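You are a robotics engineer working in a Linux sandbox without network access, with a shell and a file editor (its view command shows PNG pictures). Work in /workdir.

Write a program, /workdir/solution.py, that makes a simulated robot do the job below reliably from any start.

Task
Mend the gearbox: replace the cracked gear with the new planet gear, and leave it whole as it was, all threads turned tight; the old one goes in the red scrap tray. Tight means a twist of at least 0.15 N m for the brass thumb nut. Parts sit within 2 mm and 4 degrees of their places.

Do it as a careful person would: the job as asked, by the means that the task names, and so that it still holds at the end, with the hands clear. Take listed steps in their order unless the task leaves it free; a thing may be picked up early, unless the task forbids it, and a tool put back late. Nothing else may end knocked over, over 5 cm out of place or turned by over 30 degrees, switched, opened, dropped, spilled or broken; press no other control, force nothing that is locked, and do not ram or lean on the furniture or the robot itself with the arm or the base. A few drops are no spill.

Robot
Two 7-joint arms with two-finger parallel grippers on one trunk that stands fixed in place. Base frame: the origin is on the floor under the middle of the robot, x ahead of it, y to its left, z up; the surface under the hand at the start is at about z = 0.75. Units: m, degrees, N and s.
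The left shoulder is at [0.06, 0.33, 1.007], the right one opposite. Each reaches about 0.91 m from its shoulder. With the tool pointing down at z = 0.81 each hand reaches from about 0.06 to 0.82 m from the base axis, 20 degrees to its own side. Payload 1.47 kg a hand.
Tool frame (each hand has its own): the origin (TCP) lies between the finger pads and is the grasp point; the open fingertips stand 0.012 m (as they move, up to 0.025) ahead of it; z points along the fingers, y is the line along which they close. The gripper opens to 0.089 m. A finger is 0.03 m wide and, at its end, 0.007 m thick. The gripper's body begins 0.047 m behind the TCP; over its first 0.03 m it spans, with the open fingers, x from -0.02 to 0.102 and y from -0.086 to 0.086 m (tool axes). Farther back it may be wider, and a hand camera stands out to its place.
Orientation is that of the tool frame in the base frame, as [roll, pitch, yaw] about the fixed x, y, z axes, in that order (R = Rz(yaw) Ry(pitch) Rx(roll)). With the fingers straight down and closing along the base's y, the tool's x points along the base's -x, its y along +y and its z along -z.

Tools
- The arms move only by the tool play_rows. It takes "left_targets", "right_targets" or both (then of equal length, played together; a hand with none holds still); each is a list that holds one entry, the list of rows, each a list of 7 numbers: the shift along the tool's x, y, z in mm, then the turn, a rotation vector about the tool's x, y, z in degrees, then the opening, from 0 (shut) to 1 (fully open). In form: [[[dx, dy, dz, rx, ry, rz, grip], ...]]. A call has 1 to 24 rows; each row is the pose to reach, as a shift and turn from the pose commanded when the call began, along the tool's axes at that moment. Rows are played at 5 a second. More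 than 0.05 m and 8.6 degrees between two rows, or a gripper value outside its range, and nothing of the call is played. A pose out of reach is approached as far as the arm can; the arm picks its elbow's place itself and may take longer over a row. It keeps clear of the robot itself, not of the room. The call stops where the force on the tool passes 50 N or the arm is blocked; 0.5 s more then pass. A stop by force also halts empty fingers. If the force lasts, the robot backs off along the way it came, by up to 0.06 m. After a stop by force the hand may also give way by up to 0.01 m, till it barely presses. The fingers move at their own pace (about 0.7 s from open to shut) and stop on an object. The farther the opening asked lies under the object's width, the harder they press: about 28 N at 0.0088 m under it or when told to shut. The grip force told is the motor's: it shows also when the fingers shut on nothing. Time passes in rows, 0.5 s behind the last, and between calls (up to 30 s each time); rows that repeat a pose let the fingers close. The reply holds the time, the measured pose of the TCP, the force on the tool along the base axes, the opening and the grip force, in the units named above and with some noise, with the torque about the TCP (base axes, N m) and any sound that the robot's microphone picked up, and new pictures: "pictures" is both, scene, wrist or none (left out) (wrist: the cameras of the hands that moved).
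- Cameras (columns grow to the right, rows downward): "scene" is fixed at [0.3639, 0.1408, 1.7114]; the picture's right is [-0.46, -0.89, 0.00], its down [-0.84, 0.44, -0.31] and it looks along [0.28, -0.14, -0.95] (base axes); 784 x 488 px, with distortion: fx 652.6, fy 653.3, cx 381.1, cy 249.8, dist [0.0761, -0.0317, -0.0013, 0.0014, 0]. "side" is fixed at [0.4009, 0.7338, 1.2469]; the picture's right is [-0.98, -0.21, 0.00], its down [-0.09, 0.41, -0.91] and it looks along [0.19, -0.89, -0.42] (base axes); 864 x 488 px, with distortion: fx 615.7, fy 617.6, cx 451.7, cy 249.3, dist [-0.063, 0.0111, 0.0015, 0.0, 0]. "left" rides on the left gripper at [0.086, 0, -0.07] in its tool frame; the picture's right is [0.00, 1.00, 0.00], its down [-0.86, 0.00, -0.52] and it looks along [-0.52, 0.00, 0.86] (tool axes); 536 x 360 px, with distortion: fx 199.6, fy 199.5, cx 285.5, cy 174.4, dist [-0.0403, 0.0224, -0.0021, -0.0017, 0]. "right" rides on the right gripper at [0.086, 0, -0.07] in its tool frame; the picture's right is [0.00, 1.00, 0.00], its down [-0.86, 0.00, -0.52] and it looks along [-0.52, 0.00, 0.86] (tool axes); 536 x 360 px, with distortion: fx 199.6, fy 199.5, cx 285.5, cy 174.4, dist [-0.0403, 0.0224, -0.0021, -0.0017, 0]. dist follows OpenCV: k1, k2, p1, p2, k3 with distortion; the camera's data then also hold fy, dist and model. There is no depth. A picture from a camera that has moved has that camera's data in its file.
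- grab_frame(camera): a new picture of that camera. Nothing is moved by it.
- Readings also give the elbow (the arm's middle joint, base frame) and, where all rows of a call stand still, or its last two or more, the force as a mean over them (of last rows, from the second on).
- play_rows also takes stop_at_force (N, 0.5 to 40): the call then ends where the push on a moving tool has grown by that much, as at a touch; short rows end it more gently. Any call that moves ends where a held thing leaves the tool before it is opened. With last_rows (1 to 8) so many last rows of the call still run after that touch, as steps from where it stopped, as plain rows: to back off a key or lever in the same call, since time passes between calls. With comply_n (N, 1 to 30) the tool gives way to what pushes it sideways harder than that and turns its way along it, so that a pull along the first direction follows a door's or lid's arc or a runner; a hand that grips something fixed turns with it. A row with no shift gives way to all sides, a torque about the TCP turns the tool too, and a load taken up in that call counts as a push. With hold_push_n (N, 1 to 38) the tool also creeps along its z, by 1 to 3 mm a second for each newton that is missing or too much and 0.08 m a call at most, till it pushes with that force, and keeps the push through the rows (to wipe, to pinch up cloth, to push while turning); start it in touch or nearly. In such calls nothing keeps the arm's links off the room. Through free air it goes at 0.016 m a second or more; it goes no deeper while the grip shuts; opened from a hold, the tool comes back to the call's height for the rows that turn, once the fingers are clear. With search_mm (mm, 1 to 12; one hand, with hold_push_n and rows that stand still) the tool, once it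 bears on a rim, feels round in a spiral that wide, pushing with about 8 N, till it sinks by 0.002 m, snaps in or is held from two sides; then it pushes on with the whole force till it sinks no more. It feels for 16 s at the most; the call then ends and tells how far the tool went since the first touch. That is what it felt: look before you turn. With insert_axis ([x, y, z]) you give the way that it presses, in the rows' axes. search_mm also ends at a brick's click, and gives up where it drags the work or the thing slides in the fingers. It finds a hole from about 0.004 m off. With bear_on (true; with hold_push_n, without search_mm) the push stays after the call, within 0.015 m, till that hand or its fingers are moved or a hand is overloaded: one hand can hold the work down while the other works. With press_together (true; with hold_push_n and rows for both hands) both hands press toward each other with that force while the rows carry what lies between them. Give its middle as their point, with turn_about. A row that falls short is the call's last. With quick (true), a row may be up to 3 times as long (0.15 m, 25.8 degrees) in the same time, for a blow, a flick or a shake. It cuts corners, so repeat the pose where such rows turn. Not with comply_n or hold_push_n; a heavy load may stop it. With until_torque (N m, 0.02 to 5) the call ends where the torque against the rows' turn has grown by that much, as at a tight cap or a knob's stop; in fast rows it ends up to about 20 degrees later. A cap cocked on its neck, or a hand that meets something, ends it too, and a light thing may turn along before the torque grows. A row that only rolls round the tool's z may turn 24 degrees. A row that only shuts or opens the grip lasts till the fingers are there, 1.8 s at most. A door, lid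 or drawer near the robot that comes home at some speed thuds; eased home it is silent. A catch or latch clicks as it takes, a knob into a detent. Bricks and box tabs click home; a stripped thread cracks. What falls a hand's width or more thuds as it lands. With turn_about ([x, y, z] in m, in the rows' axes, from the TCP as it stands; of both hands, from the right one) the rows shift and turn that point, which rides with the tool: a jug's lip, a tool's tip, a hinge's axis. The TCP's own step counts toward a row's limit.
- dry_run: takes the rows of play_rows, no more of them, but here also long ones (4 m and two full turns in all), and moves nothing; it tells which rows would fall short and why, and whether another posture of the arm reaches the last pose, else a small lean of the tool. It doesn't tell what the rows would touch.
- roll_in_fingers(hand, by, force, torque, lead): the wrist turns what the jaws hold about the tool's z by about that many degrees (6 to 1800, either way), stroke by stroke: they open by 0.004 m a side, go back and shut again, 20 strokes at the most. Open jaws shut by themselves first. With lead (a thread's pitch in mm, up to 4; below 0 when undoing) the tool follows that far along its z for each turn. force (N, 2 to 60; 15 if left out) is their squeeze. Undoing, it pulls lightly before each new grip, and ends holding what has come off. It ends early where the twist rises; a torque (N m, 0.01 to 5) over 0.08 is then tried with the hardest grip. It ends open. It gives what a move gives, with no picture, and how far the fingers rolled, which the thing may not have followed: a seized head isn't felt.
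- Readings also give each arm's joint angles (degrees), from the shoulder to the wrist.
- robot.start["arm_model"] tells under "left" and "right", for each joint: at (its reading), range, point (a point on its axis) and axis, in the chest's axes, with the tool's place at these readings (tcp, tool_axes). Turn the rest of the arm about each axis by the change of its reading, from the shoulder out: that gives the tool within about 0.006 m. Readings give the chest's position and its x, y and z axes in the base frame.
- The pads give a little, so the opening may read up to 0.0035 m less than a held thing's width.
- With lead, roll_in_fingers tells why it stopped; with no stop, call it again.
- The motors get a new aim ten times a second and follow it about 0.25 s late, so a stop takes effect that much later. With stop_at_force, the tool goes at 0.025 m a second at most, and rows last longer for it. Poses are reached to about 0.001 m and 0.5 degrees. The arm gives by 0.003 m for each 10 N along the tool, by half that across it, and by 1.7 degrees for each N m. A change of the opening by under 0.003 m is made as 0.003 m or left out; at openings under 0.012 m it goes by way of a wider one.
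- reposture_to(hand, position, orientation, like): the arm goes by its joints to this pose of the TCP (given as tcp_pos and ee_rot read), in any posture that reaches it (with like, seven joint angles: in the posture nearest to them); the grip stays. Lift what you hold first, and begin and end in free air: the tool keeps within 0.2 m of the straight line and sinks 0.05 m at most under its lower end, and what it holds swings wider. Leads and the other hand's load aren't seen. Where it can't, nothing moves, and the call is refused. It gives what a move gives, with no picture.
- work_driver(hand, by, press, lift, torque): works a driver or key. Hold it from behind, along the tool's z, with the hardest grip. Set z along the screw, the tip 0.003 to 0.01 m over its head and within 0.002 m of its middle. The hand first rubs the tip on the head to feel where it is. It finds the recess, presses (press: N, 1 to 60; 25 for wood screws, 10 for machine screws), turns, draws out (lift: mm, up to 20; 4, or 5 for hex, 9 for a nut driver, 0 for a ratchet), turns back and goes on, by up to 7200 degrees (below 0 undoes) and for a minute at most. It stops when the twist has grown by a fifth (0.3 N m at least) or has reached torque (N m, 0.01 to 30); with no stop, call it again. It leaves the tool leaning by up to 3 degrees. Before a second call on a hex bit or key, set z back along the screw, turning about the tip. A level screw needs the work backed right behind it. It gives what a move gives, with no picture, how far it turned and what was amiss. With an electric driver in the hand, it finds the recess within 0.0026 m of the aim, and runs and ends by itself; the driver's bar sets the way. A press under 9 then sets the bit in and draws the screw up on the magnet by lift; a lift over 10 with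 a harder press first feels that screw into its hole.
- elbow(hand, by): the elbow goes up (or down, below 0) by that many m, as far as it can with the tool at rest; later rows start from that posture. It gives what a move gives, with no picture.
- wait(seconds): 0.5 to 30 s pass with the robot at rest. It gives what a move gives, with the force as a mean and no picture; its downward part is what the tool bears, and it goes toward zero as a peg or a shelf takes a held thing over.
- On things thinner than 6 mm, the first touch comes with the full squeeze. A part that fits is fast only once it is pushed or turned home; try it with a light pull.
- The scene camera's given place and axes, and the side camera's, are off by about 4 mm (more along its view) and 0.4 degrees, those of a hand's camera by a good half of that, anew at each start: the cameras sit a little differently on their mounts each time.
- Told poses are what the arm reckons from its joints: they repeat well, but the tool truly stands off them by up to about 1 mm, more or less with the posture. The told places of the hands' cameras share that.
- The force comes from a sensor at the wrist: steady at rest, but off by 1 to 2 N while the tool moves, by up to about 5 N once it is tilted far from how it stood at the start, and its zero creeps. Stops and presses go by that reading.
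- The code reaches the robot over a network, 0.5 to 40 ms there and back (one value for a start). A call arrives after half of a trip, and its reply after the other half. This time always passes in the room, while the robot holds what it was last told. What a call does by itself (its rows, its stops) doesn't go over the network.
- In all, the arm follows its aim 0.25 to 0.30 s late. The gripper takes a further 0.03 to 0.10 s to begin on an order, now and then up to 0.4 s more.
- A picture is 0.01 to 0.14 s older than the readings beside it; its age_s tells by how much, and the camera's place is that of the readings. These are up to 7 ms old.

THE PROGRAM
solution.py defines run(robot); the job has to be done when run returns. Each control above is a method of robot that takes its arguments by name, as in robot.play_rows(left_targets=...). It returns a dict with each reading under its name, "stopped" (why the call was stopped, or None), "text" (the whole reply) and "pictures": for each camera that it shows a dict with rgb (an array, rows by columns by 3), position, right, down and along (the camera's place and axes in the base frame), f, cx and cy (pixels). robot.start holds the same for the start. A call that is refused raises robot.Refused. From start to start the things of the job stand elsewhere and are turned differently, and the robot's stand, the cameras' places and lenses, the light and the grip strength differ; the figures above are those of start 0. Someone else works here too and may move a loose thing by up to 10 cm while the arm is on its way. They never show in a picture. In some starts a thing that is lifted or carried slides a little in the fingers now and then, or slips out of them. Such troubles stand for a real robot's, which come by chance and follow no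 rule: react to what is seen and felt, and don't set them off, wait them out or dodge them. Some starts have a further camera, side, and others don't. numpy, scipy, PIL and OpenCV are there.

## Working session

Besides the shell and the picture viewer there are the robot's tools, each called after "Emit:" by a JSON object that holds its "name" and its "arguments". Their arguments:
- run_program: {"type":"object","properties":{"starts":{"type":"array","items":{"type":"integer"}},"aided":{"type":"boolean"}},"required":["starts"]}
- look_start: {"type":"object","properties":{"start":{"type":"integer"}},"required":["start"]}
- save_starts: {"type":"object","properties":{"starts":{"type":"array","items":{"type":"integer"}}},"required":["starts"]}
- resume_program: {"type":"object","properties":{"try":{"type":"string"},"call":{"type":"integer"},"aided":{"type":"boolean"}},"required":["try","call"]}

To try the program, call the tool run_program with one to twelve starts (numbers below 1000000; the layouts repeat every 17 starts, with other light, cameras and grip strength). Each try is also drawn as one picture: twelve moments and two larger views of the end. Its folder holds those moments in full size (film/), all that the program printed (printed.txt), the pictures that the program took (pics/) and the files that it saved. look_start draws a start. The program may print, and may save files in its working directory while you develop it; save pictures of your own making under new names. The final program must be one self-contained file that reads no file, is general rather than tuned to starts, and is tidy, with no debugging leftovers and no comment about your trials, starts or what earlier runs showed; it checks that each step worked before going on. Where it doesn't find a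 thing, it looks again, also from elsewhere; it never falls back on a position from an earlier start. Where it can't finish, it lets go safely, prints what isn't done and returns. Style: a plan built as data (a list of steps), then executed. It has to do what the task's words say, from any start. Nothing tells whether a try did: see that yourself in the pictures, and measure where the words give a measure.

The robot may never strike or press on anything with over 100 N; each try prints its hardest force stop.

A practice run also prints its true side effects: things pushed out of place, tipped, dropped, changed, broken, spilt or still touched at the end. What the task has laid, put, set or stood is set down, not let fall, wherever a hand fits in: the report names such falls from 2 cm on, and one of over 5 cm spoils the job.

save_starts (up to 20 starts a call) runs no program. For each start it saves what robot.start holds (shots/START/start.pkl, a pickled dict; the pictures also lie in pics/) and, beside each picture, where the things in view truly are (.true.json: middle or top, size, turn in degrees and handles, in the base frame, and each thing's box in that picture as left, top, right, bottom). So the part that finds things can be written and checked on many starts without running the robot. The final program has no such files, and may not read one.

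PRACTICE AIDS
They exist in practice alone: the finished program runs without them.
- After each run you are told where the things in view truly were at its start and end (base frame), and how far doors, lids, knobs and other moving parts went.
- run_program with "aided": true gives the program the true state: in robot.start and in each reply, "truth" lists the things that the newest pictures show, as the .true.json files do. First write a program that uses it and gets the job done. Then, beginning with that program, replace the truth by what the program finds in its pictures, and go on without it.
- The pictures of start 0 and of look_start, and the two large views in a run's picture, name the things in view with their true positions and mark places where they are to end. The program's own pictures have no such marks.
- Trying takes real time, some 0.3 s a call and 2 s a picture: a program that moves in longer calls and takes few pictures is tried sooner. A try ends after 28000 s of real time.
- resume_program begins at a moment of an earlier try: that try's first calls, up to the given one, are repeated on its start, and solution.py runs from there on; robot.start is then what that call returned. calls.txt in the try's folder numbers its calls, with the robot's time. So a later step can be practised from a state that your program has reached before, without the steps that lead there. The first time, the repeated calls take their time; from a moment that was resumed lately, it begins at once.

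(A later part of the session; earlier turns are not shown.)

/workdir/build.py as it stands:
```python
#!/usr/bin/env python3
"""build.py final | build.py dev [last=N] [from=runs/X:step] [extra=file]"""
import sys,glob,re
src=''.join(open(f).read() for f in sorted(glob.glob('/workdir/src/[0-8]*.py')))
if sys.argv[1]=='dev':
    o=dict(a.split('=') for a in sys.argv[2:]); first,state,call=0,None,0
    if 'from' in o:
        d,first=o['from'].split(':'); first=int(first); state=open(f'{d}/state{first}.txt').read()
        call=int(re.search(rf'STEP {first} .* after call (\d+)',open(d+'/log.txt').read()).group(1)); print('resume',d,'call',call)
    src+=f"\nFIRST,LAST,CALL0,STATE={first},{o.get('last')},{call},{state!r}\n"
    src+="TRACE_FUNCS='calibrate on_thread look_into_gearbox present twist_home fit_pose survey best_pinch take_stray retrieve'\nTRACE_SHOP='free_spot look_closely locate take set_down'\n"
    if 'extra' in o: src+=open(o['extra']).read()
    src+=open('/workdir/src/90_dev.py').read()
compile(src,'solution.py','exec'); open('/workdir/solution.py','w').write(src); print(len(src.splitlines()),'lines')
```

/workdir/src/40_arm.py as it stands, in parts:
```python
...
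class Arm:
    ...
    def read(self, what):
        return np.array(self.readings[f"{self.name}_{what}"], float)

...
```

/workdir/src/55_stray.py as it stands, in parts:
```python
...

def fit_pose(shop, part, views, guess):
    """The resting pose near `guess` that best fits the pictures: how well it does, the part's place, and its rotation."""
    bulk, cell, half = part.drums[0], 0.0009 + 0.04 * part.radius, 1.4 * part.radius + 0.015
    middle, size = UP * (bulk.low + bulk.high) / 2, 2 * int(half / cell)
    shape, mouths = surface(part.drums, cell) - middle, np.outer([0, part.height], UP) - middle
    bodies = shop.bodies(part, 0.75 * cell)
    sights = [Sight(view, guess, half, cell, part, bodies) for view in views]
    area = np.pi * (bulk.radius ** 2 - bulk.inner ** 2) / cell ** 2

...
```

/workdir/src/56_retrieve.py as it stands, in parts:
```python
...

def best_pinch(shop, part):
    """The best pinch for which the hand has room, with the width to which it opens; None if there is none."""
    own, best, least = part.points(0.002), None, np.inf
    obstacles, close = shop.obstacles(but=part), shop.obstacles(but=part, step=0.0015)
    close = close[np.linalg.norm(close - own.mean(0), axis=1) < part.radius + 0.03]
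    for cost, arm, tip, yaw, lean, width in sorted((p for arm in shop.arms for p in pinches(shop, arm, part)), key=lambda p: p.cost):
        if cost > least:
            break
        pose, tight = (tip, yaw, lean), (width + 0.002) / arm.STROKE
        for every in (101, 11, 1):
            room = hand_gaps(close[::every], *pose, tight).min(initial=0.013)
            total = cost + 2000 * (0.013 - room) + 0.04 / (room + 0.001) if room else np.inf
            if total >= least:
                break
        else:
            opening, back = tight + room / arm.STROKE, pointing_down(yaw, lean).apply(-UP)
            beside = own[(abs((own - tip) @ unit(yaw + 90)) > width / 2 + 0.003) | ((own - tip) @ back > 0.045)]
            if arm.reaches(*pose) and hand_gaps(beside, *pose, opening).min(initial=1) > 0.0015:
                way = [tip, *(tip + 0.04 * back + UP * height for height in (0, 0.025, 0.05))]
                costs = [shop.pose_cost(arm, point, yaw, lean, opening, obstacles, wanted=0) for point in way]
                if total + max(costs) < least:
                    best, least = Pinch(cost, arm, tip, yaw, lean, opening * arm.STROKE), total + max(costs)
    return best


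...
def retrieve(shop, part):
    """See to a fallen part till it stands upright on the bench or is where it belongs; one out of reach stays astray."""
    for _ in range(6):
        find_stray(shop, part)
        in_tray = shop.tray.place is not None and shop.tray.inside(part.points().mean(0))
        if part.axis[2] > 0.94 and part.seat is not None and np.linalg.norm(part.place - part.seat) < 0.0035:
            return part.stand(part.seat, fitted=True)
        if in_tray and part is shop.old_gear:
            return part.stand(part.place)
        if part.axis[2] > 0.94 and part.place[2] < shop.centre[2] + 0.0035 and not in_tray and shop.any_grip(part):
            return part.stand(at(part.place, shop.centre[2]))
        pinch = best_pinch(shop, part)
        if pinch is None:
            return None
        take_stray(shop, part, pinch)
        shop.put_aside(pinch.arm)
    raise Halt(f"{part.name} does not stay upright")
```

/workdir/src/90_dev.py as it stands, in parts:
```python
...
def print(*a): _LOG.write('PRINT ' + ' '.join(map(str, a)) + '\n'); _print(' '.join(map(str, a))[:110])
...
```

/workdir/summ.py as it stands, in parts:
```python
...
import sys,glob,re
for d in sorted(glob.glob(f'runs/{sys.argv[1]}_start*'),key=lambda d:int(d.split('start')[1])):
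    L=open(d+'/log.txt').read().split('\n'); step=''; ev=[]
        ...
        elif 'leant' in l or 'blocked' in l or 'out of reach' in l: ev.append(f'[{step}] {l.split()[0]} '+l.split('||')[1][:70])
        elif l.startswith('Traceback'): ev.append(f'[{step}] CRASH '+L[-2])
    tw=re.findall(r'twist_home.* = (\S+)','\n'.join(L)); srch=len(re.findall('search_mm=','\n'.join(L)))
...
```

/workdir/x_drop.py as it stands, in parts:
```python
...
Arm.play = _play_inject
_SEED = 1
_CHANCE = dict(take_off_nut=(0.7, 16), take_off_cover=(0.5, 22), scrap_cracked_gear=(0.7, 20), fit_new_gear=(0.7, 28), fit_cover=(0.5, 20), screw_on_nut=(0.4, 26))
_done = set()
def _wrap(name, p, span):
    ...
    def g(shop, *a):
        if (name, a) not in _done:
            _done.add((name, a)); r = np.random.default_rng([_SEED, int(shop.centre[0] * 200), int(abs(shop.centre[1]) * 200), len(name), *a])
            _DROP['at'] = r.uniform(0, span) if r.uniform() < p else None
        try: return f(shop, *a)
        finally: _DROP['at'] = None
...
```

Emit:
{"name": "run_program", "arguments": {"starts": [0,1,3,5,7,11], "aided": true}}

```text
start 0: the program ran to its end; ended at 489 s after 299 calls; force stops 0; side effects: none; picture: runs/015_start0/film.png
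truly, at the start (base frame, m): sun gear middle [0.586, 0.03, 0.811], turned -90.0 degrees; planet gear middle [0.616, 0.03, 0.811], turned 10.0 degrees; planet gear middle [0.583, 0.2, 0.762], turned 28.0 degrees; planet gear middle [0.571, 0.004, 0.811], turned -110.0 degrees; ring gear middle [0.586, 0.03, 0.811], turned -90.0 degrees; gearbox cover middle [0.586, 0.03, 0.826], turned -90.0 degrees; brass thumb nut middle [0.616, 0.03, 0.837], turned -90.0 degrees; brass thumb nut middle [0.571, 0.056, 0.837], turned -90.0 degrees; brass thumb nut middle [0.571, 0.004, 0.837], turned -90.0 degrees; cracked gear middle [0.571, 0.056, 0.811], turned 130.0 degrees; scrap top [0.693, -0.154, 0.756], turned 91.0 degrees; nozzle case middle [0.471, 0.365, 0.773], turned -90.0 degrees; glue stick middle [0.561, 0.365, 0.793], turned -90.0 degrees; grease pot middle [0.471, 0.445, 0.771], turned -90.0 degrees; cleaner bottle middle [0.561, 0.445, 0.8], turned -90.0 degrees; red scrap tray middle [0.693, -0.154, 0.763], turned 91.0 degrees
truly, at the end (base frame, m): sun gear middle [0.586, 0.03, 0.811], turned -90.0 degrees; planet gear middle [0.616, 0.03, 0.811], turned 10.0 degrees; planet gear middle [0.583, 0.2, 0.762], turned 28.0 degrees; planet gear middle [0.571, 0.004, 0.811], turned -110.0 degrees; ring gear middle [0.586, 0.03, 0.811], turned -90.0 degrees; gearbox cover middle [0.53, -0.122, 0.756], turned -105.0 degrees; brass thumb nut middle [0.475, 0.108, 0.759], turned -1.0 degrees; brass thumb nut middle [0.515, 0.151, 0.759], turned -60.0 degrees; brass thumb nut middle [0.485, -0.03, 0.759], turned 60.0 degrees; cracked gear middle [0.571, 0.056, 0.811], turned 130.0 degrees; scrap top [0.693, -0.154, 0.756], turned 91.0 degrees; red scrap tray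 middle [0.693, -0.154, 0.763], turned 91.0 degrees; gearbox leaflet middle [0.863, -0.001, 0.885], turned -90.0 degrees
trying again: the first nut slipped out of the fingers
trying again: the cover slipped out of the fingers
the gearbox is mended
t=489 calls=299 right elbow min -0.3939

start 1: the program ran to its end; ended at 354 s after 231 calls; force stops 0; side effects: none; picture: runs/015_start1/film.png
truly, at the start (base frame, m): sun gear middle [0.586, 0.08, 0.811], turned -90.0 degrees; planet gear middle [0.616, 0.08, 0.811], turned 10.0 degrees; planet gear middle [0.497, 0.144, 0.762], turned 4.0 degrees; planet gear middle [0.571, 0.054, 0.811], turned -110.0 degrees; ring gear middle [0.586, 0.08, 0.811], turned -90.0 degrees; gearbox cover middle [0.586, 0.08, 0.826], turned -90.0 degrees; brass thumb nut middle [0.616, 0.08, 0.837], turned -90.0 degrees; brass thumb nut middle [0.571, 0.106, 0.837], turned -90.0 degrees; brass thumb nut middle [0.571, 0.054, 0.837], turned -90.0 degrees; cracked gear middle [0.571, 0.106, 0.811], turned 130.0 degrees; scrap top [0.699, -0.052, 0.756], turned 94.0 degrees; nozzle case middle [0.471, 0.415, 0.773], turned -90.0 degrees; glue stick middle [0.561, 0.415, 0.793], turned -90.0 degrees; grease pot middle [0.471, 0.495, 0.771], turned -90.0 degrees; cleaner bottle middle [0.561, 0.495, 0.8], turned -90.0 degrees; red scrap tray middle [0.699, -0.052, 0.763], turned 94.0 degrees
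truly, at the end (base frame, m): sun gear middle [0.586, 0.08, 0.811], turned -90.0 degrees; planet gear middle [0.616, 0.08, 0.811], turned 10.0 degrees; planet gear middle [0.497, 0.144, 0.762], turned 4.0 degrees; planet gear middle [0.571, 0.054, 0.811], turned -110.0 degrees; ring gear middle [0.586, 0.08, 0.811], turned -90.0 degrees; gearbox cover middle [0.53, -0.071, 0.756], turned -106.0 degrees; brass thumb nut middle [0.624, 0.192, 0.759], turned -104.0 degrees; brass thumb nut middle [0.436, 0.149, 0.757], turned -80.0 degrees; brass thumb nut middle [0.475, 0.041, 0.759], turned 48.0 degrees; cracked gear middle [0.571, 0.106, 0.811], turned 130.0 degrees; scrap top [0.699, -0.052, 0.756], turned 94.0 degrees; red scrap tray middle [0.699, -0.052, 0.763], turned 94.0 degrees; gearbox leaflet middle [0.879, 0.094, 0.885], turned -87.0 degrees
trying again: the first nut slipped out of the fingers
trying again: something was in the way of the left hand
trying again: the cover slipped out of the fingers
the gearbox is mended
t=354 calls=231 right elbow min -0.3687

start 3: the program ran to its end; ended at 349 s after 215 calls; force stops 0; side effects: none; picture: runs/015_start3/film.png
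truly, at the start (base frame, m): sun gear middle [0.586, 0.08, 0.811], turned -90.0 degrees; planet gear middle [0.616, 0.08, 0.811], turned 10.0 degrees; planet gear middle [0.619, 0.171, 0.762], turned -43.0 degrees; planet gear middle [0.571, 0.054, 0.811], turned -110.0 degrees; ring gear middle [0.586, 0.08, 0.811], turned -90.0 degrees; gearbox cover middle [0.586, 0.08, 0.826], turned -90.0 degrees; brass thumb nut middle [0.616, 0.08, 0.837], turned -90.0 degrees; brass thumb nut middle [0.571, 0.106, 0.837], turned -90.0 degrees; brass thumb nut middle [0.571, 0.054, 0.837], turned -90.0 degrees; cracked gear middle [0.571, 0.106, 0.811], turned 130.0 degrees; scrap top [0.56, -0.076, 0.756], turned 144.0 degrees; red scrap tray middle [0.56, -0.076, 0.763], turned 144.0 degrees; nozzle case middle [0.471, 0.415, 0.773], turned -90.0 degrees; glue stick middle [0.561, 0.415, 0.793], turned -90.0 degrees; grease pot middle [0.471, 0.495, 0.771], turned -90.0 degrees; cleaner bottle middle [0.561, 0.495, 0.8], turned -90.0 degrees
truly, at the end (base frame, m): sun gear middle [0.586, 0.08, 0.811], turned -90.0 degrees; planet gear middle [0.616, 0.08, 0.811], turned 10.0 degrees; planet gear middle [0.619, 0.171, 0.762], turned -43.0 degrees; planet gear middle [0.571, 0.054, 0.811], turned -110.0 degrees; ring gear middle [0.586, 0.08, 0.811], turned -90.0 degrees; gearbox cover middle [0.526, 0.24, 0.756], turned -75.0 degrees; brass thumb nut middle [0.646, 0.22, 0.759], turned -67.0 degrees; brass thumb nut middle [0.486, 0.149, 0.759], turned -75.0 degrees; brass thumb nut middle [0.487, 0.01, 0.759], turned -106.0 degrees; cracked gear middle [0.571, 0.106, 0.811], turned 130.0 degrees; scrap top [0.56, -0.076, 0.756], turned 144.0 degrees; glue stick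 middle [0.561, 0.415, 0.793], turned -90.0 degrees; nozzle case middle [0.471, 0.415, 0.773], turned -90.0 degrees; cleaner bottle middle [0.561, 0.495, 0.8], turned -90.0 degrees; grease pot middle [0.471, 0.495, 0.771], turned -90.0 degrees; red scrap tray middle [0.56, -0.076, 0.763], turned 144.0 degrees
trying again: the third nut slipped out of the fingers
the gearbox is mended
t=348 calls=215 right elbow min -0.3662

start 5: the program ran to its end; ended at 498 s after 309 calls; force stops 0; side effects: none; picture: runs/015_start5/film.png
truly, at the start (base frame, m): sun gear middle [0.586, 0.08, 0.811], turned -90.0 degrees; planet gear middle [0.616, 0.08, 0.811], turned 10.0 degrees; planet gear middle [0.674, 0.017, 0.762], turned -97.0 degrees; planet gear middle [0.571, 0.054, 0.811], turned -110.0 degrees; ring gear middle [0.586, 0.08, 0.811], turned -90.0 degrees; gearbox cover middle [0.586, 0.08, 0.826], turned -90.0 degrees; brass thumb nut middle [0.616, 0.08, 0.837], turned -90.0 degrees; brass thumb nut middle [0.571, 0.106, 0.837], turned -90.0 degrees; brass thumb nut middle [0.571, 0.054, 0.837], turned -90.0 degrees; cracked gear middle [0.571, 0.106, 0.811], turned 130.0 degrees; scrap top [0.633, -0.088, 0.756], turned -41.0 degrees; red scrap tray middle [0.633, -0.088, 0.763], turned -41.0 degrees; nozzle case middle [0.471, 0.415, 0.773], turned -90.0 degrees; glue stick middle [0.561, 0.415, 0.793], turned -90.0 degrees; grease pot middle [0.471, 0.495, 0.771], turned -90.0 degrees; cleaner bottle middle [0.561, 0.495, 0.8], turned -90.0 degrees
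truly, at the end (base frame, m): sun gear middle [0.586, 0.08, 0.811], turned -90.0 degrees; planet gear middle [0.616, 0.08, 0.811], turned 10.0 degrees; planet gear middle [0.674, 0.017, 0.762], turned -97.0 degrees; planet gear middle [0.571, 0.054, 0.811], turned -110.0 degrees; ring gear middle [0.586, 0.08, 0.811], turned -90.0 degrees; gearbox cover middle [0.531, 0.231, 0.756], turned -80.0 degrees; brass thumb nut middle [0.624, 0.192, 0.759], turned -79.0 degrees; brass thumb nut middle [0.485, 0.14, 0.759], turned -80.0 degrees; brass thumb nut middle [0.436, 0.052, 0.757], turned 0.0 degrees; cracked gear middle [0.571, 0.106, 0.811], turned 130.0 degrees; scrap top [0.633, -0.088, 0.756], turned -41.0 degrees; glue stick middle [0.561, 0.415, 0.793], turned -90.0 degrees; nozzle case middle [0.471, 0.415, 0.773], turned -90.0 degrees; grease pot middle [0.471, 0.495, 0.771], turned -90.0 degrees; red scrap tray middle [0.633, -0.088, 0.763], turned -41.0 degrees; gearbox leaflet middle [0.83, 0.013, 0.885], turned -95.0 degrees
trying again: the first nut slipped out of the fingers
trying again: the third nut slipped out of the fingers
trying again: the cover slipped out of the fingers
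the gearbox is mended
t=498 calls=309 right elbow min -0.371

start 7: the program ran to its end; ended at 330 s after 215 calls; force stops 0; side effects: none; picture: runs/015_start7/film.png
truly, at the start (base frame, m): sun gear middle [0.636, 0.03, 0.811], turned -90.0 degrees; planet gear middle [0.666, 0.03, 0.811], turned 10.0 degrees; planet gear middle [0.749, -0.088, 0.762], turned -171.0 degrees; planet gear middle [0.621, 0.004, 0.811], turned -110.0 degrees; ring gear middle [0.636, 0.03, 0.811], turned -90.0 degrees; gearbox cover middle [0.636, 0.03, 0.826], turned -90.0 degrees; brass thumb nut middle [0.666, 0.03, 0.837], turned -90.0 degrees; brass thumb nut middle [0.621, 0.056, 0.837], turned -90.0 degrees; brass thumb nut middle [0.621, 0.004, 0.837], turned -90.0 degrees; cracked gear middle [0.621, 0.056, 0.811], turned 130.0 degrees; scrap top [0.62, -0.134, 0.756], turned 148.0 degrees; nozzle case middle [0.521, 0.365, 0.773], turned -90.0 degrees; glue stick middle [0.611, 0.365, 0.793], turned -90.0 degrees; grease pot middle [0.521, 0.445, 0.771], turned -90.0 degrees; red scrap tray middle [0.62, -0.134, 0.763], turned 148.0 degrees; cleaner bottle middle [0.611, 0.445, 0.8], turned -90.0 degrees
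truly, at the end (base frame, m): sun gear middle [0.636, 0.03, 0.811], turned -90.0 degrees; planet gear middle [0.666, 0.03, 0.811], turned 10.0 degrees; planet gear middle [0.749, -0.088, 0.762], turned -171.0 degrees; planet gear middle [0.621, 0.004, 0.811], turned -110.0 degrees; ring gear middle [0.636, 0.03, 0.811], turned -90.0 degrees; gearbox cover middle [0.576, 0.18, 0.756], turned -80.0 degrees; brass thumb nut middle [0.686, 0.149, 0.759], turned -97.0 degrees; brass thumb nut middle [0.536, 0.089, 0.759], turned -90.0 degrees; brass thumb nut middle [0.535, -0.04, 0.759], turned -115.0 degrees; cracked gear middle [0.621, 0.056, 0.811], turned 130.0 degrees; scrap top [0.62, -0.134, 0.756], turned 148.0 degrees; glue stick middle [0.611, 0.365, 0.793], turned -90.0 degrees; nozzle case middle [0.521, 0.365, 0.773], turned -90.0 degrees; cleaner bottle middle [0.611, 0.445, 0.8], turned -90.0 degrees; grease pot middle [0.521, 0.445, 0.771], turned -90.0 degrees; gearbox leaflet middle [0.907, 0.069, 0.885], turned -86.0 degrees
trying again: the second nut slipped out of the fingers
the gearbox is mended
t=330 calls=215 right elbow min -0.407

start 11: the program ran to its end; ended at 362 s after 236 calls; force stops 0; side effects: none; picture: runs/015_start11/film.png
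truly, at the start (base frame, m): sun gear middle [0.586, 0.08, 0.811], turned -90.0 degrees; planet gear middle [0.616, 0.08, 0.811], turned 10.0 degrees; planet gear middle [0.652, 0.148, 0.762], turned -86.0 degrees; planet gear middle [0.571, 0.054, 0.811], turned -110.0 degrees; ring gear middle [0.586, 0.08, 0.811], turned -90.0 degrees; gearbox cover middle [0.586, 0.08, 0.826], turned -90.0 degrees; brass thumb nut middle [0.616, 0.08, 0.837], turned -90.0 degrees; brass thumb nut middle [0.571, 0.106, 0.837], turned -90.0 degrees; brass thumb nut middle [0.571, 0.054, 0.837], turned -90.0 degrees; cracked gear middle [0.571, 0.106, 0.811], turned 130.0 degrees; scrap top [0.716, -0.09, 0.756], turned -90.0 degrees; nozzle case middle [0.471, 0.415, 0.773], turned -90.0 degrees; glue stick middle [0.561, 0.415, 0.793], turned -90.0 degrees; grease pot middle [0.471, 0.495, 0.771], turned -90.0 degrees; cleaner bottle middle [0.561, 0.495, 0.8], turned -90.0 degrees
truly, at the end (base frame, m): sun gear middle [0.586, 0.08, 0.811], turned -90.0 degrees; planet gear middle [0.616, 0.08, 0.811], turned 10.0 degrees; planet gear middle [0.652, 0.148, 0.762], turned -86.0 degrees; planet gear middle [0.571, 0.054, 0.811], turned -110.0 degrees; ring gear middle [0.586, 0.08, 0.811], turned -90.0 degrees; gearbox cover middle [0.527, 0.23, 0.756], turned -80.0 degrees; brass thumb nut middle [0.626, 0.21, 0.759], turned -102.0 degrees; brass thumb nut middle [0.486, 0.141, 0.759], turned -85.0 degrees; brass thumb nut middle [0.513, 0.023, 0.759], turned -88.0 degrees; cracked gear middle [0.571, 0.106, 0.811], turned 130.0 degrees; scrap top [0.716, -0.09, 0.756], turned -90.0 degrees; glue stick middle [0.561, 0.415, 0.793], turned -90.0 degrees; cleaner bottle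 middle [0.561, 0.495, 0.8], turned -90.0 degrees; gearbox leaflet middle [0.88, 0.138, 0.885], turned -89.0 degrees; red scrap tray middle [0.716, -0.09, 0.763], turned -90.0 degrees; care caddy middle [0.576, 0.65, 0.763], turned -90.0 degrees
trying again: the first nut slipped out of the fingers
trying again: the second nut slipped out of the fingers
trying again: the third nut slipped out of the fingers
the gearbox is mended
t=362 calls=236 right elbow min -0.3438
```

```bash
cd /workdir && cat > ev.py <<'E'
#!/usr/bin/env python3
"""ev.py RUN [from_line to_line]: the events of a run"""
import sys,re,glob
for d in sorted(glob.glob(f'runs/{sys.argv[1]}' + ('' if 'start' in sys.argv[1] else '_start*')),key=lambda d:int(d.split('start')[1])):
    L=open(d+'/log.txt').read().split('\n'); print('==',d); tr=''; step=''; fit=''
    for i,l in enumerate(L):
        if l.startswith('      truth'): tr=l
        elif l.startswith('STEP'): step=l.split()[1]
        elif l.startswith('  fit_pose'):
            fit=re.sub(r' +',' ',l.split(' = ')[-1])
            nxt=next(x for x in L[i+1:] if not x.startswith(('    #','      truth')))
            if not nxt.startswith(('  fit_pose','  survey')):
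                import numpy as np
                m=re.search(r'\[([^\]]*)\],axis',fit); p=np.array(m.group(1).split(),float)
                ts=[(t,np.array(eval(t[t.index('['):t.index(']')+1]))) for t in tr[12:].split('; ')]
                print('  fit',fit[:-7],'| true',min(ts,key=lambda t:np.linalg.norm(t[1]-p-[0,0,6]))[0])
        elif l.startswith(('INJ','PRINT','  best_pinch','Traceback')) or ('!!' in l and 'slipped' not in l):
            if 'slipped' in l and L[i-1].startswith(('INJ','  ')) and any(x.startswith('INJ') for x in L[i-6:i]): continue
            print(f' {i+1}[{step}]',re.sub(r' +',' ',l)[:150])
        elif 'leant' in l or 'blocked' in l or 'out of reach' in l or 'short' in l: print(f' {i+1}[{step}]',l.split()[0],l.split('||')[-1][:130])
E
chmod +x ev.py; ./ev.py 015
```

```text
== runs/015_start0
 127[4] INJECTED drop of the first nut at [614.9 30.3 852.8] row 5
  fit (1.297,[676. 137. 766.7],axis[ 0.03 -0.09 -1. ]) | true planet  [583, 200, 762] 28/0
 163[4]  best_pinch(,first nut) = (114.2,left,[676.3 136.2 756.7],109.7,15,0.0378) [0.2s]
  fit (1.062,[507.2 147.2 761.9],axis[0.88 0.48 0.04]) | true brass t [515, 151, 763] -61/90
 208[4]  best_pinch(,first nut) = (29.49,left,[515.2 151.6 760.5],208.8,25,0.0378) [0.1s]
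  fit (1.343,[475. 106.6 751.5],axis[-0.09 0.11 0.99]) | true brass t [475, 108, 759] -1/0
 394[7] INJECTED drop of the cover at [ 551.2 -126.9 844.4] row 1
  fit (2.149,[ 529.3 -121.7 759.6],axis[-0. 0.01 -1. ]) | true gearbox [530, -122, 756] -105/0
 423[7] PRINT the gearbox is mended
== runs/015_start1
 127[4] INJECTED drop of the first nut at [615.4 80.7 853. ] row 4
  fit (1.381,[625. 191.6 751.2],axis[-0.05 0.08 1. ]) | true brass t [624, 192, 759] -104/0
 277[6] INJECTED drop of the third nut at [571.1 54.8 840. ] row 1
 285[6]  set_down(,left,[486.3 20.4 751.7]) !! Again('something was in the way of the left hand')
 286[6] PRINT trying again: something was in the way of the left hand
 305[7] INJECTED drop of the cover at [550.4 -76.6 783.5] row 0
  fit (2.13,[530.2 -71.5 751.9],axis[ 0. -0. 1.]) | true gearbox [530, -71, 756] -106/0
 334[7] PRINT the gearbox is mended
== runs/015_start3
 258[6] INJECTED drop of the third nut at [484.4 9.7 844.2] row 2
  fit (1.403,[485.6 7.4 751.8],axis[-0.01 0.1 1. ]) | true brass t [487, 10, 759] -106/0
 301[7] PRINT the gearbox is mended
== runs/015_start5
 127[4] INJECTED drop of the first nut at [617. 81.3 854. ] row 4
  fit (1.379,[624.3 193. 751.2],axis[-0.02 0.03 1. ]) | true brass t [624, 192, 759] -79/0
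 277[6] INJECTED drop of the third nut at [571.8 56.3 841.4] row 2
  fit (1.298,[510.4 12.9 766.7],axis[-0.02 -0.06 -1. ]) | true brass t [509, 11, 759] -10/180
 322[6]  best_pinch(,third nut) = (110,left,[513.6 20.1 765.4],-113.6,-55,0.0378) [0.1s]
  fit (0.9798,[440.8 33.6 762.5],axis[-0.39 -0.92 -0.01]) | true brass t [436, 25, 762] -21/90
 367[6]  best_pinch(,third nut) = (31.64,left,[437.3 25.2 760.6],67.02,25,0.0378) [0.1s]
  fit (1.296,[437. 54.3 751. ],axis[ 0. -0. 1.]) | true brass t [436, 52, 757] 0/0
 425[7] INJECTED drop of the cover at [553. 236.5 784.5] row 0
  fit (2.007,[531.3 233.1 759.8],axis[-0.01 0. -1. ]) | true gearbox [531, 231, 756] -80/0
 454[7] PRINT the gearbox is mended
== runs/015_start7
 194[5] INJECTED drop of the second nut at [535.2 90.1 854.2] row 1
  fit (1.373,[535.5 88.5 751.6],axis[0.01 0.03 1. ]) | true brass t [536, 89, 759] -90/0
 301[7] PRINT the gearbox is mended
== runs/015_start11
 129[4] INJECTED drop of the first nut at [626.1 210.2 785.3] row 0
  fit (1.361,[627.8 208.9 751.8],axis[-0.11 0.1 0.99]) | true brass t [626, 210, 759] -102/0
 219[5] INJECTED drop of the second nut at [486.4 140.9 784.9] row 0
  fit (1.348,[485.4 139.2 751.5],axis[0.06 0.08 1. ]) | true brass t [486, 141, 759] -85/0
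 306[6] INJECTED drop of the third nut at [571. 53.6 841.2] row 4
  fit (1.379,[513.7 20.8 751.9],axis[-0.03 0.17 0.99]) | true brass t [513, 23, 759] -88/0
 348[7] PRINT the gearbox is mended
```

```bash
cd /workdir && sed -i 's/^_SEED = 1/_SEED = 2/; s/take_off_nut=(0.7, 16), take_off_cover=(0.5, 22), scrap_cracked_gear=(0.7, 20), fit_new_gear=(0.7, 28), fit_cover=(0.5, 20), screw_on_nut=(0.4, 26)/take_off_nut=(0.25, 9), take_off_cover=(0.4, 10), scrap_cracked_gear=(0.8, 14), fit_new_gear=(0.8, 20), fit_cover=(0.6, 16), screw_on_nut=(0.4, 18)/; s/len(name), \*a\])/int(abs(shop.tray.place[1]) * 100), len(name), *a])/' x_drop.py && ./build.py dev extra=x_drop.py
```

```text
1808 lines
```

Emit:
{"name": "run_program", "arguments": {"starts": [2,4,6,9,12,13,15,16], "aided": true}}

```text
start 2: the program ran to its end; ended at 301 s after 180 calls; force stops 0; side effects: none; picture: runs/016_start2/film.png
truly, at the start (base frame, m): sun gear middle [0.586, 0.08, 0.811], turned -90.0 degrees; planet gear middle [0.616, 0.08, 0.811], turned 10.0 degrees; planet gear middle [0.574, -0.02, 0.762], turned 117.0 degrees; planet gear middle [0.571, 0.054, 0.811], turned -110.0 degrees; ring gear middle [0.586, 0.08, 0.811], turned -90.0 degrees; gearbox cover middle [0.586, 0.08, 0.826], turned -90.0 degrees; brass thumb nut middle [0.616, 0.08, 0.837], turned -90.0 degrees; brass thumb nut middle [0.571, 0.106, 0.837], turned -90.0 degrees; brass thumb nut middle [0.571, 0.054, 0.837], turned -90.0 degrees; cracked gear middle [0.571, 0.106, 0.811], turned 130.0 degrees; scrap top [0.716, -0.09, 0.756], turned -90.0 degrees; nozzle case middle [0.471, 0.415, 0.773], turned -90.0 degrees; glue stick middle [0.561, 0.415, 0.793], turned -90.0 degrees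; grease pot middle [0.471, 0.495, 0.771], turned -90.0 degrees; cleaner bottle middle [0.561, 0.495, 0.8], turned -90.0 degrees; red scrap tray middle [0.716, -0.09, 0.763], turned -90.0 degrees
truly, at the end (base frame, m): sun gear middle [0.586, 0.08, 0.811], turned -90.0 degrees; planet gear middle [0.616, 0.08, 0.811], turned 10.0 degrees; planet gear middle [0.574, -0.02, 0.762], turned 117.0 degrees; planet gear middle [0.571, 0.054, 0.811], turned -110.0 degrees; ring gear middle [0.586, 0.08, 0.811], turned -90.0 degrees; gearbox cover middle [0.586, 0.08, 0.826], turned -90.0 degrees; brass thumb nut middle [0.624, 0.194, 0.759], turned -101.0 degrees; brass thumb nut middle [0.471, 0.128, 0.759], turned -87.0 degrees; brass thumb nut middle [0.571, 0.054, 0.837], turned -90.0 degrees; cracked gear middle [0.571, 0.106, 0.811], turned 130.0 degrees; scrap top [0.716, -0.09, 0.756], turned -90.0 degrees; nozzle case middle [0.471, 0.415, 0.773], turned -90.0 degrees; glue stick middle [0.561, 0.415, 0.793], turned -90.0 degrees; grease pot middle [0.471, 0.495, 0.771], turned -90.0 degrees; cleaner bottle middle [0.561, 0.495, 0.8], turned -90.0 degrees
trying again: the first nut slipped out of the fingers
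trying again: something was in the way of the left hand
trying again: something was in the way of the left hand
trying again: something was in the way of the left hand
trying again: something was in the way of the left hand
trying again: something was in the way of the left hand
trying again: something was in the way of the left hand
trying again: something was in the way of the left hand
trying again: something was in the way of the left hand
stopped: something was in the way of the left hand; not done: take off nut 2, take off nut 3, take off the cov
t=301 calls=180 right elbow min -0.368

start 4: the program ran to its end; ended at 908 s after 520 calls; force stops 0; side effects: none; picture: runs/016_start4/film.png
truly, at the start (base frame, m): sun gear middle [0.636, -0.02, 0.811], turned -90.0 degrees; planet gear middle [0.666, -0.02, 0.811], turned 10.0 degrees; planet gear middle [0.585, -0.1, 0.762], turned 173.0 degrees; planet gear middle [0.621, -0.046, 0.811], turned -110.0 degrees; ring gear middle [0.636, -0.02, 0.811], turned -90.0 degrees; gearbox cover middle [0.636, -0.02, 0.826], turned -90.0 degrees; brass thumb nut middle [0.666, -0.02, 0.837], turned -90.0 degrees; brass thumb nut middle [0.621, 0.006, 0.837], turned -90.0 degrees; brass thumb nut middle [0.621, -0.046, 0.837], turned -90.0 degrees; cracked gear middle [0.621, 0.006, 0.811], turned 130.0 degrees; scrap top [0.766, -0.19, 0.756], turned -90.0 degrees; nozzle case middle [0.521, 0.315, 0.773], turned -90.0 degrees; glue stick middle [0.611, 0.315, 0.793], turned -90.0 degrees; grease pot middle [0.521, 0.395, 0.771], turned -90.0 degrees; cleaner bottle middle [0.611, 0.395, 0.8], turned -90.0 degrees
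truly, at the end (base frame, m): sun gear middle [0.636, -0.02, 0.811], turned -90.0 degrees; planet gear middle [0.666, -0.02, 0.811], turned 10.0 degrees; planet gear middle [0.585, -0.1, 0.762], turned 173.0 degrees; planet gear middle [0.621, -0.046, 0.811], turned -110.0 degrees; ring gear middle [0.636, -0.02, 0.811], turned -90.0 degrees; gearbox cover middle [0.576, 0.13, 0.756], turned -80.0 degrees; brass thumb nut middle [0.695, 0.101, 0.759], turned -94.0 degrees; brass thumb nut middle [0.535, 0.04, 0.759], turned -67.0 degrees; brass thumb nut middle [0.526, -0.069, 0.759], turned -117.0 degrees; cracked gear middle [0.493, -0.05, 0.76], turned 152.0 degrees; scrap top [0.766, -0.19, 0.756], turned -90.0 degrees; nozzle case middle [0.521, 0.315, 0.773], turned -90.0 degrees; grease pot middle [0.521, 0.395, 0.771], turned -90.0 degrees; glue stick middle [0.611, 0.315, 0.793], turned -90.0 degrees; cleaner bottle middle [0.611, 0.395, 0.8], turned -90.0 degrees
trying again: the cover slipped out of the fingers
trying again: the cracked gear slipped out of the fingers
stopped: the cracked gear does not stay upright; not done: put the cracked gear in the tray, fit the new gear,
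t=908 calls=520 right elbow min -0.4312

start 6: the program ran to its end; ended at 815 s after 431 calls; force stops 0; side effects: none; picture: runs/016_start6/film.png
truly, at the start (base frame, m): sun gear middle [0.586, 0.08, 0.811], turned -90.0 degrees; planet gear middle [0.616, 0.08, 0.811], turned 10.0 degrees; planet gear middle [0.551, -0.126, 0.762], turned 149.0 degrees; planet gear middle [0.571, 0.054, 0.811], turned -110.0 degrees; ring gear middle [0.586, 0.08, 0.811], turned -90.0 degrees; gearbox cover middle [0.586, 0.08, 0.826], turned -90.0 degrees; brass thumb nut middle [0.616, 0.08, 0.837], turned -90.0 degrees; brass thumb nut middle [0.571, 0.106, 0.837], turned -90.0 degrees; brass thumb nut middle [0.571, 0.054, 0.837], turned -90.0 degrees; cracked gear middle [0.571, 0.106, 0.811], turned 130.0 degrees; scrap top [0.69, 0.083, 0.756], turned 80.0 degrees; nozzle case middle [0.471, 0.415, 0.773], turned -90.0 degrees; glue stick middle [0.561, 0.415, 0.793], turned -90.0 degrees; red scrap tray middle [0.69, 0.083, 0.763], turned 80.0 degrees; grease pot middle [0.471, 0.495, 0.771], turned -90.0 degrees; cleaner bottle middle [0.561, 0.495, 0.8], turned -90.0 degrees
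truly, at the end (base frame, m): sun gear middle [0.586, 0.08, 0.811], turned -88.0 degrees; planet gear middle [0.616, 0.08, 0.811], turned 10.0 degrees; planet gear middle [0.551, -0.126, 0.762], turned 149.0 degrees; planet gear middle [0.571, 0.054, 0.811], turned -110.0 degrees; ring gear middle [0.586, 0.08, 0.811], turned -90.0 degrees; gearbox cover middle [0.526, 0.229, 0.756], turned -80.0 degrees; brass thumb nut middle [0.634, 0.186, 0.759], turned -113.0 degrees; brass thumb nut middle [0.486, 0.14, 0.759], turned -81.0 degrees; brass thumb nut middle [0.486, 0.009, 0.759], turned -116.0 degrees; cracked gear middle [0.571, 0.106, 0.82], turned 126.0 degrees; scrap top [0.69, 0.083, 0.756], turned 80.0 degrees; glue stick middle [0.561, 0.415, 0.793], turned -90.0 degrees
trying again: the first nut slipped out of the fingers
trying again: the cover slipped out of the fingers
trying again: the cracked gear slipped out of the fingers
trying again: the fingers did not get hold of the cracked gear
trying again: the fingers did not get hold of the cracked gear
trying again: the fingers did not get hold of the cracked gear
trying again: the fingers did not get hold of the cracked gear
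trying again: the fingers did not get hold of the cracked gear
trying again: the fingers did not get hold of the cracked gear
trying again: the fingers did not get hold of the cracked gear
stopped: the fingers did not get hold of the cracked gear; not done: put the cracked gear in the tray, fit the
t=815 calls=431 right elbow min -0.3169

start 9: the program ran to its end; ended at 800 s after 394 calls; force stops 0; side effects: none; picture: runs/016_start9/film.png
truly, at the start (base frame, m): sun gear middle [0.586, 0.08, 0.811], turned -90.0 degrees; planet gear middle [0.616, 0.08, 0.811], turned 10.0 degrees; planet gear middle [0.581, 0.179, 0.762], turned -20.0 degrees; planet gear middle [0.571, 0.054, 0.811], turned -110.0 degrees; ring gear middle [0.586, 0.08, 0.811], turned -90.0 degrees; gearbox cover middle [0.586, 0.08, 0.826], turned -90.0 degrees; brass thumb nut middle [0.616, 0.08, 0.837], turned -90.0 degrees; brass thumb nut middle [0.571, 0.106, 0.837], turned -90.0 degrees; brass thumb nut middle [0.571, 0.054, 0.837], turned -90.0 degrees; cracked gear middle [0.571, 0.106, 0.811], turned 130.0 degrees; scrap top [0.506, -0.053, 0.756], turned 55.0 degrees; nozzle case middle [0.471, 0.415, 0.773], turned -90.0 degrees; glue stick middle [0.561, 0.415, 0.793], turned -90.0 degrees; grease pot middle [0.471, 0.495, 0.771], turned -90.0 degrees; red scrap tray middle [0.506, -0.053, 0.763], turned 55.0 degrees; cleaner bottle middle [0.561, 0.495, 0.8], turned -90.0 degrees
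truly, at the end (base frame, m): sun gear middle [0.586, 0.08, 0.811], turned -90.0 degrees; planet gear middle [0.616, 0.08, 0.811], turned 10.0 degrees; planet gear middle [0.581, 0.179, 0.762], turned -20.0 degrees; planet gear middle [0.571, 0.054, 0.811], turned -110.0 degrees; ring gear middle [0.586, 0.08, 0.811], turned -90.0 degrees; gearbox cover middle [0.386, 0.08, 0.754], turned -105.0 degrees; brass thumb nut middle [0.636, 0.199, 0.759], turned -111.0 degrees; brass thumb nut middle [0.486, 0.15, 0.759], turned -76.0 degrees; brass thumb nut middle [0.406, -0.021, 0.757], turned -99.0 degrees; cracked gear middle [0.571, 0.106, 0.811], turned 131.0 degrees; scrap top [0.506, -0.053, 0.756], turned 55.0 degrees; nozzle case middle [0.471, 0.415, 0.773], turned -90.0 degrees; glue stick middle [0.561, 0.415, 0.793], turned -90.0 degrees; grease pot middle [0.471, 0.495, 0.771], turned -90.0 degrees; cleaner bottle middle [0.561, 0.495, 0.8], turned -90.0 degrees
trying again: the cracked gear slipped out of the fingers
trying again: the fingers did not get hold of the cracked gear
trying again: the fingers did not get hold of the cracked gear
trying again: the fingers did not get hold of the cracked gear
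trying again: the fingers did not get hold of the cracked gear
trying again: the fingers did not get hold of the cracked gear
trying again: the fingers did not get hold of the cracked gear
trying again: the fingers did not get hold of the cracked gear
stopped: the fingers did not get hold of the cracked gear; not done: put the cracked gear in the tray, fit the
t=800 calls=394 right elbow min -0.356

start 12: the program ran to its end; ended at 1176 s after 666 calls; force stops 0; side effects: none; picture: runs/016_start12/film.png
truly, at the start (base frame, m): sun gear middle [0.636, 0.03, 0.811], turned -90.0 degrees; planet gear middle [0.666, 0.03, 0.811], turned 10.0 degrees; planet gear middle [0.728, 0.054, 0.762], turned 176.0 degrees; planet gear middle [0.621, 0.004, 0.811], turned -110.0 degrees; ring gear middle [0.636, 0.03, 0.811], turned -90.0 degrees; gearbox cover middle [0.636, 0.03, 0.826], turned -90.0 degrees; brass thumb nut middle [0.666, 0.03, 0.837], turned -90.0 degrees; brass thumb nut middle [0.621, 0.056, 0.837], turned -90.0 degrees; brass thumb nut middle [0.621, 0.004, 0.837], turned -90.0 degrees; cracked gear middle [0.621, 0.056, 0.811], turned 130.0 degrees; scrap top [0.679, -0.125, 0.756], turned -153.0 degrees; nozzle case middle [0.521, 0.365, 0.773], turned -90.0 degrees; glue stick middle [0.611, 0.365, 0.793], turned -90.0 degrees; red scrap tray middle [0.679, -0.125, 0.763], turned -153.0 degrees; grease pot middle [0.521, 0.445, 0.771], turned -90.0 degrees; cleaner bottle middle [0.611, 0.445, 0.8], turned -90.0 degrees
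truly, at the end (base frame, m): sun gear middle [0.636, 0.03, 0.811], turned -90.0 degrees; planet gear middle [0.666, 0.03, 0.811], turned 10.0 degrees; planet gear middle [0.621, 0.056, 0.811], turned -91.0 degrees; planet gear middle [0.621, 0.004, 0.811], turned -111.0 degrees; ring gear middle [0.636, 0.031, 0.811], turned -90.0 degrees; gearbox cover middle [0.636, 0.03, 0.826], turned -90.0 degrees; brass thumb nut middle [0.666, 0.03, 0.837], turned -13.0 degrees; brass thumb nut middle [0.621, 0.056, 0.837], turned 69.0 degrees; brass thumb nut middle [0.621, 0.004, 0.837], turned -28.0 degrees; cracked gear middle [0.681, -0.128, 0.766], turned 71.0 degrees; scrap top [0.679, -0.125, 0.756], turned -153.0 degrees; nozzle case middle [0.521, 0.365, 0.773], turned -90.0 degrees; glue stick middle [0.611, 0.365, 0.793], turned -90.0 degrees; grease pot middle [0.521, 0.445, 0.771], turned -90.0 degrees; cleaner bottle middle [0.611, 0.445, 0.8], turned -90.0 degrees
trying again: the second nut slipped out of the fingers
trying again: the cover slipped out of the fingers
trying again: the second nut slipped out of the fingers
the gearbox is mended
t=1176 calls=666 right elbow min -0.415

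start 13: the program ran to its end; ended at 528 s after 314 calls; force stops 0; side effects: gb nut is still touched; picture: runs/016_start13/film.png
truly, at the start (base frame, m): sun gear middle [0.586, -0.02, 0.811], turned -90.0 degrees; planet gear middle [0.616, -0.02, 0.811], turned 10.0 degrees; planet gear middle [0.426, -0.091, 0.76], turned 101.0 degrees; planet gear middle [0.571, -0.046, 0.811], turned -110.0 degrees; ring gear middle [0.586, -0.02, 0.811], turned -90.0 degrees; gearbox cover middle [0.586, -0.02, 0.826], turned -90.0 degrees; brass thumb nut middle [0.616, -0.02, 0.837], turned -90.0 degrees; brass thumb nut middle [0.571, 0.006, 0.837], turned -90.0 degrees; brass thumb nut middle [0.571, -0.046, 0.837], turned -90.0 degrees; cracked gear middle [0.571, 0.006, 0.811], turned 130.0 degrees; scrap top [0.543, 0.101, 0.756], turned -17.0 degrees; nozzle case middle [0.471, 0.315, 0.773], turned -90.0 degrees; glue stick middle [0.561, 0.315, 0.793], turned -90.0 degrees; red scrap tray middle [0.543, 0.101, 0.763], turned -17.0 degrees; grease pot middle [0.471, 0.395, 0.771], turned -90.0 degrees; cleaner bottle middle [0.561, 0.395, 0.8], turned -90.0 degrees
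truly, at the end (base frame, m): sun gear middle [0.586, -0.02, 0.811], turned -90.0 degrees; planet gear middle [0.616, -0.02, 0.811], turned 10.0 degrees; planet gear middle [0.426, -0.091, 0.76], turned 101.0 degrees; planet gear middle [0.571, -0.046, 0.811], turned -110.0 degrees; ring gear middle [0.586, -0.02, 0.811], turned -90.0 degrees; gearbox cover middle [0.586, -0.02, 0.826], turned -90.0 degrees; brass thumb nut middle [0.435, 0.101, 0.757], turned -88.0 degrees; brass thumb nut middle [0.436, 0.161, 0.757], turned -58.0 degrees; brass thumb nut middle [0.571, -0.043, 0.845], turned -52.0 degrees; cracked gear middle [0.571, 0.006, 0.811], turned 130.0 degrees; scrap top [0.543, 0.101, 0.756], turned -17.0 degrees; red scrap tray middle [0.543, 0.101, 0.763], turned -17.0 degrees; gearbox leaflet middle [0.855, -0.002, 0.885], turned -81.0 degrees; glue stick middle [0.561, 0.315, 0.793], turned -90.0 degrees; nozzle case middle [0.471, 0.315, 0.773], turned -90.0 degrees; cleaner bottle middle [0.561, 0.395, 0.8], turned -90.0 degrees
trying again: the first nut slipped out of the fingers
stopped: row 1 steps farther than a row can; nothing moved; not done: take off nut 3, take off the cover, find
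t=528 calls=310 right elbow min -0.447

start 15: the program ran to its end; ended at 934 s after 469 calls; force stops 0; side effects: none; picture: runs/016_start15/film.png
truly, at the start (base frame, m): sun gear middle [0.586, 0.08, 0.811], turned -90.0 degrees; planet gear middle [0.616, 0.08, 0.811], turned 10.0 degrees; planet gear middle [0.532, -0.181, 0.762], turned -137.0 degrees; planet gear middle [0.571, 0.054, 0.811], turned -110.0 degrees; ring gear middle [0.586, 0.08, 0.811], turned -90.0 degrees; gearbox cover middle [0.586, 0.08, 0.826], turned -90.0 degrees; brass thumb nut middle [0.616, 0.08, 0.837], turned -90.0 degrees; brass thumb nut middle [0.571, 0.106, 0.837], turned -90.0 degrees; brass thumb nut middle [0.571, 0.054, 0.837], turned -90.0 degrees; cracked gear middle [0.571, 0.106, 0.811], turned 130.0 degrees; scrap top [0.705, -0.014, 0.756], turned -99.0 degrees; red scrap tray middle [0.705, -0.014, 0.763], turned -99.0 degrees; nozzle case middle [0.471, 0.415, 0.773], turned -90.0 degrees
truly, at the end (base frame, m): sun gear middle [0.586, 0.08, 0.811], turned -91.0 degrees; planet gear middle [0.616, 0.08, 0.811], turned 11.0 degrees; planet gear middle [0.532, -0.181, 0.762], turned -137.0 degrees; planet gear middle [0.571, 0.055, 0.811], turned -108.0 degrees; ring gear middle [0.587, 0.081, 0.811], turned -89.0 degrees; gearbox cover middle [0.526, -0.072, 0.756], turned -81.0 degrees; brass thumb nut middle [0.626, 0.21, 0.759], turned -85.0 degrees; brass thumb nut middle [0.487, 0.15, 0.759], turned -77.0 degrees; brass thumb nut middle [0.482, 0.018, 0.759], turned -100.0 degrees; cracked gear middle [0.571, 0.106, 0.811], turned 129.0 degrees; scrap top [0.705, -0.014, 0.756], turned -99.0 degrees
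trying again: the third nut slipped out of the fingers
trying again: the cover slipped out of the fingers
trying again: the cracked gear slipped out of the fingers
trying again: the fingers did not get hold of the cracked gear
trying again: the fingers did not get hold of the cracked gear
trying again: the fingers did not get hold of the cracked gear
trying again: the fingers did not get hold of the cracked gear
trying again: the fingers did not get hold of the cracked gear
trying again: the fingers did not get hold of the cracked gear
trying again: the fingers did not get hold of the cracked gear
stopped: the fingers did not get hold of the cracked gear; not done: put the cracked gear in the tray, fit the
t=934 calls=469 right elbow min -0.3711

start 16: the program ran to its end; ended at 867 s after 437 calls; force stops 0; side effects: none; picture: runs/016_start16/film.png
truly, at the start (base frame, m): sun gear middle [0.586, 0.08, 0.811], turned -90.0 degrees; planet gear middle [0.616, 0.08, 0.811], turned 10.0 degrees; planet gear middle [0.534, -0.052, 0.762], turned -134.0 degrees; planet gear middle [0.571, 0.054, 0.811], turned -110.0 degrees; ring gear middle [0.586, 0.08, 0.811], turned -90.0 degrees; gearbox cover middle [0.586, 0.08, 0.826], turned -90.0 degrees; brass thumb nut middle [0.616, 0.08, 0.837], turned -90.0 degrees; brass thumb nut middle [0.571, 0.106, 0.837], turned -90.0 degrees; brass thumb nut middle [0.571, 0.054, 0.837], turned -90.0 degrees; cracked gear middle [0.571, 0.106, 0.811], turned 130.0 degrees; scrap top [0.636, -0.097, 0.756], turned -8.0 degrees; nozzle case middle [0.471, 0.415, 0.773], turned -90.0 degrees
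truly, at the end (base frame, m): sun gear middle [0.586, 0.08, 0.811], turned -89.0 degrees; planet gear middle [0.616, 0.08, 0.811], turned 11.0 degrees; planet gear middle [0.534, -0.052, 0.762], turned -134.0 degrees; planet gear middle [0.571, 0.054, 0.811], turned -111.0 degrees; ring gear middle [0.586, 0.08, 0.811], turned -90.0 degrees; gearbox cover middle [0.526, 0.23, 0.756], turned -80.0 degrees; brass thumb nut middle [0.624, 0.169, 0.759], turned -102.0 degrees; brass thumb nut middle [0.486, 0.139, 0.759], turned -80.0 degrees; brass thumb nut middle [0.485, 0.009, 0.759], turned -117.0 degrees; cracked gear middle [0.571, 0.106, 0.811], turned 129.0 degrees; scrap top [0.636, -0.097, 0.756], turned -8.0 degrees; glue stick middle [0.561, 0.415, 0.793], turned -90.0 degrees
trying again: the first nut slipped out of the fingers
trying again: the cover slipped out of the fingers
trying again: the cracked gear slipped out of the fingers
trying again: the fingers did not get hold of the cracked gear
trying again: the fingers did not get hold of the cracked gear
trying again: the fingers did not get hold of the cracked gear
trying again: the fingers did not get hold of the cracked gear
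trying again: the fingers did not get hold of the cracked gear
trying again: the fingers did not get hold of the cracked gear
trying again: the fingers did not get hold of the cracked gear
stopped: the fingers did not get hold of the cracked gear; not done: put the cracked gear in the tray, fit the
t=867 calls=437 right elbow min -0.377
```

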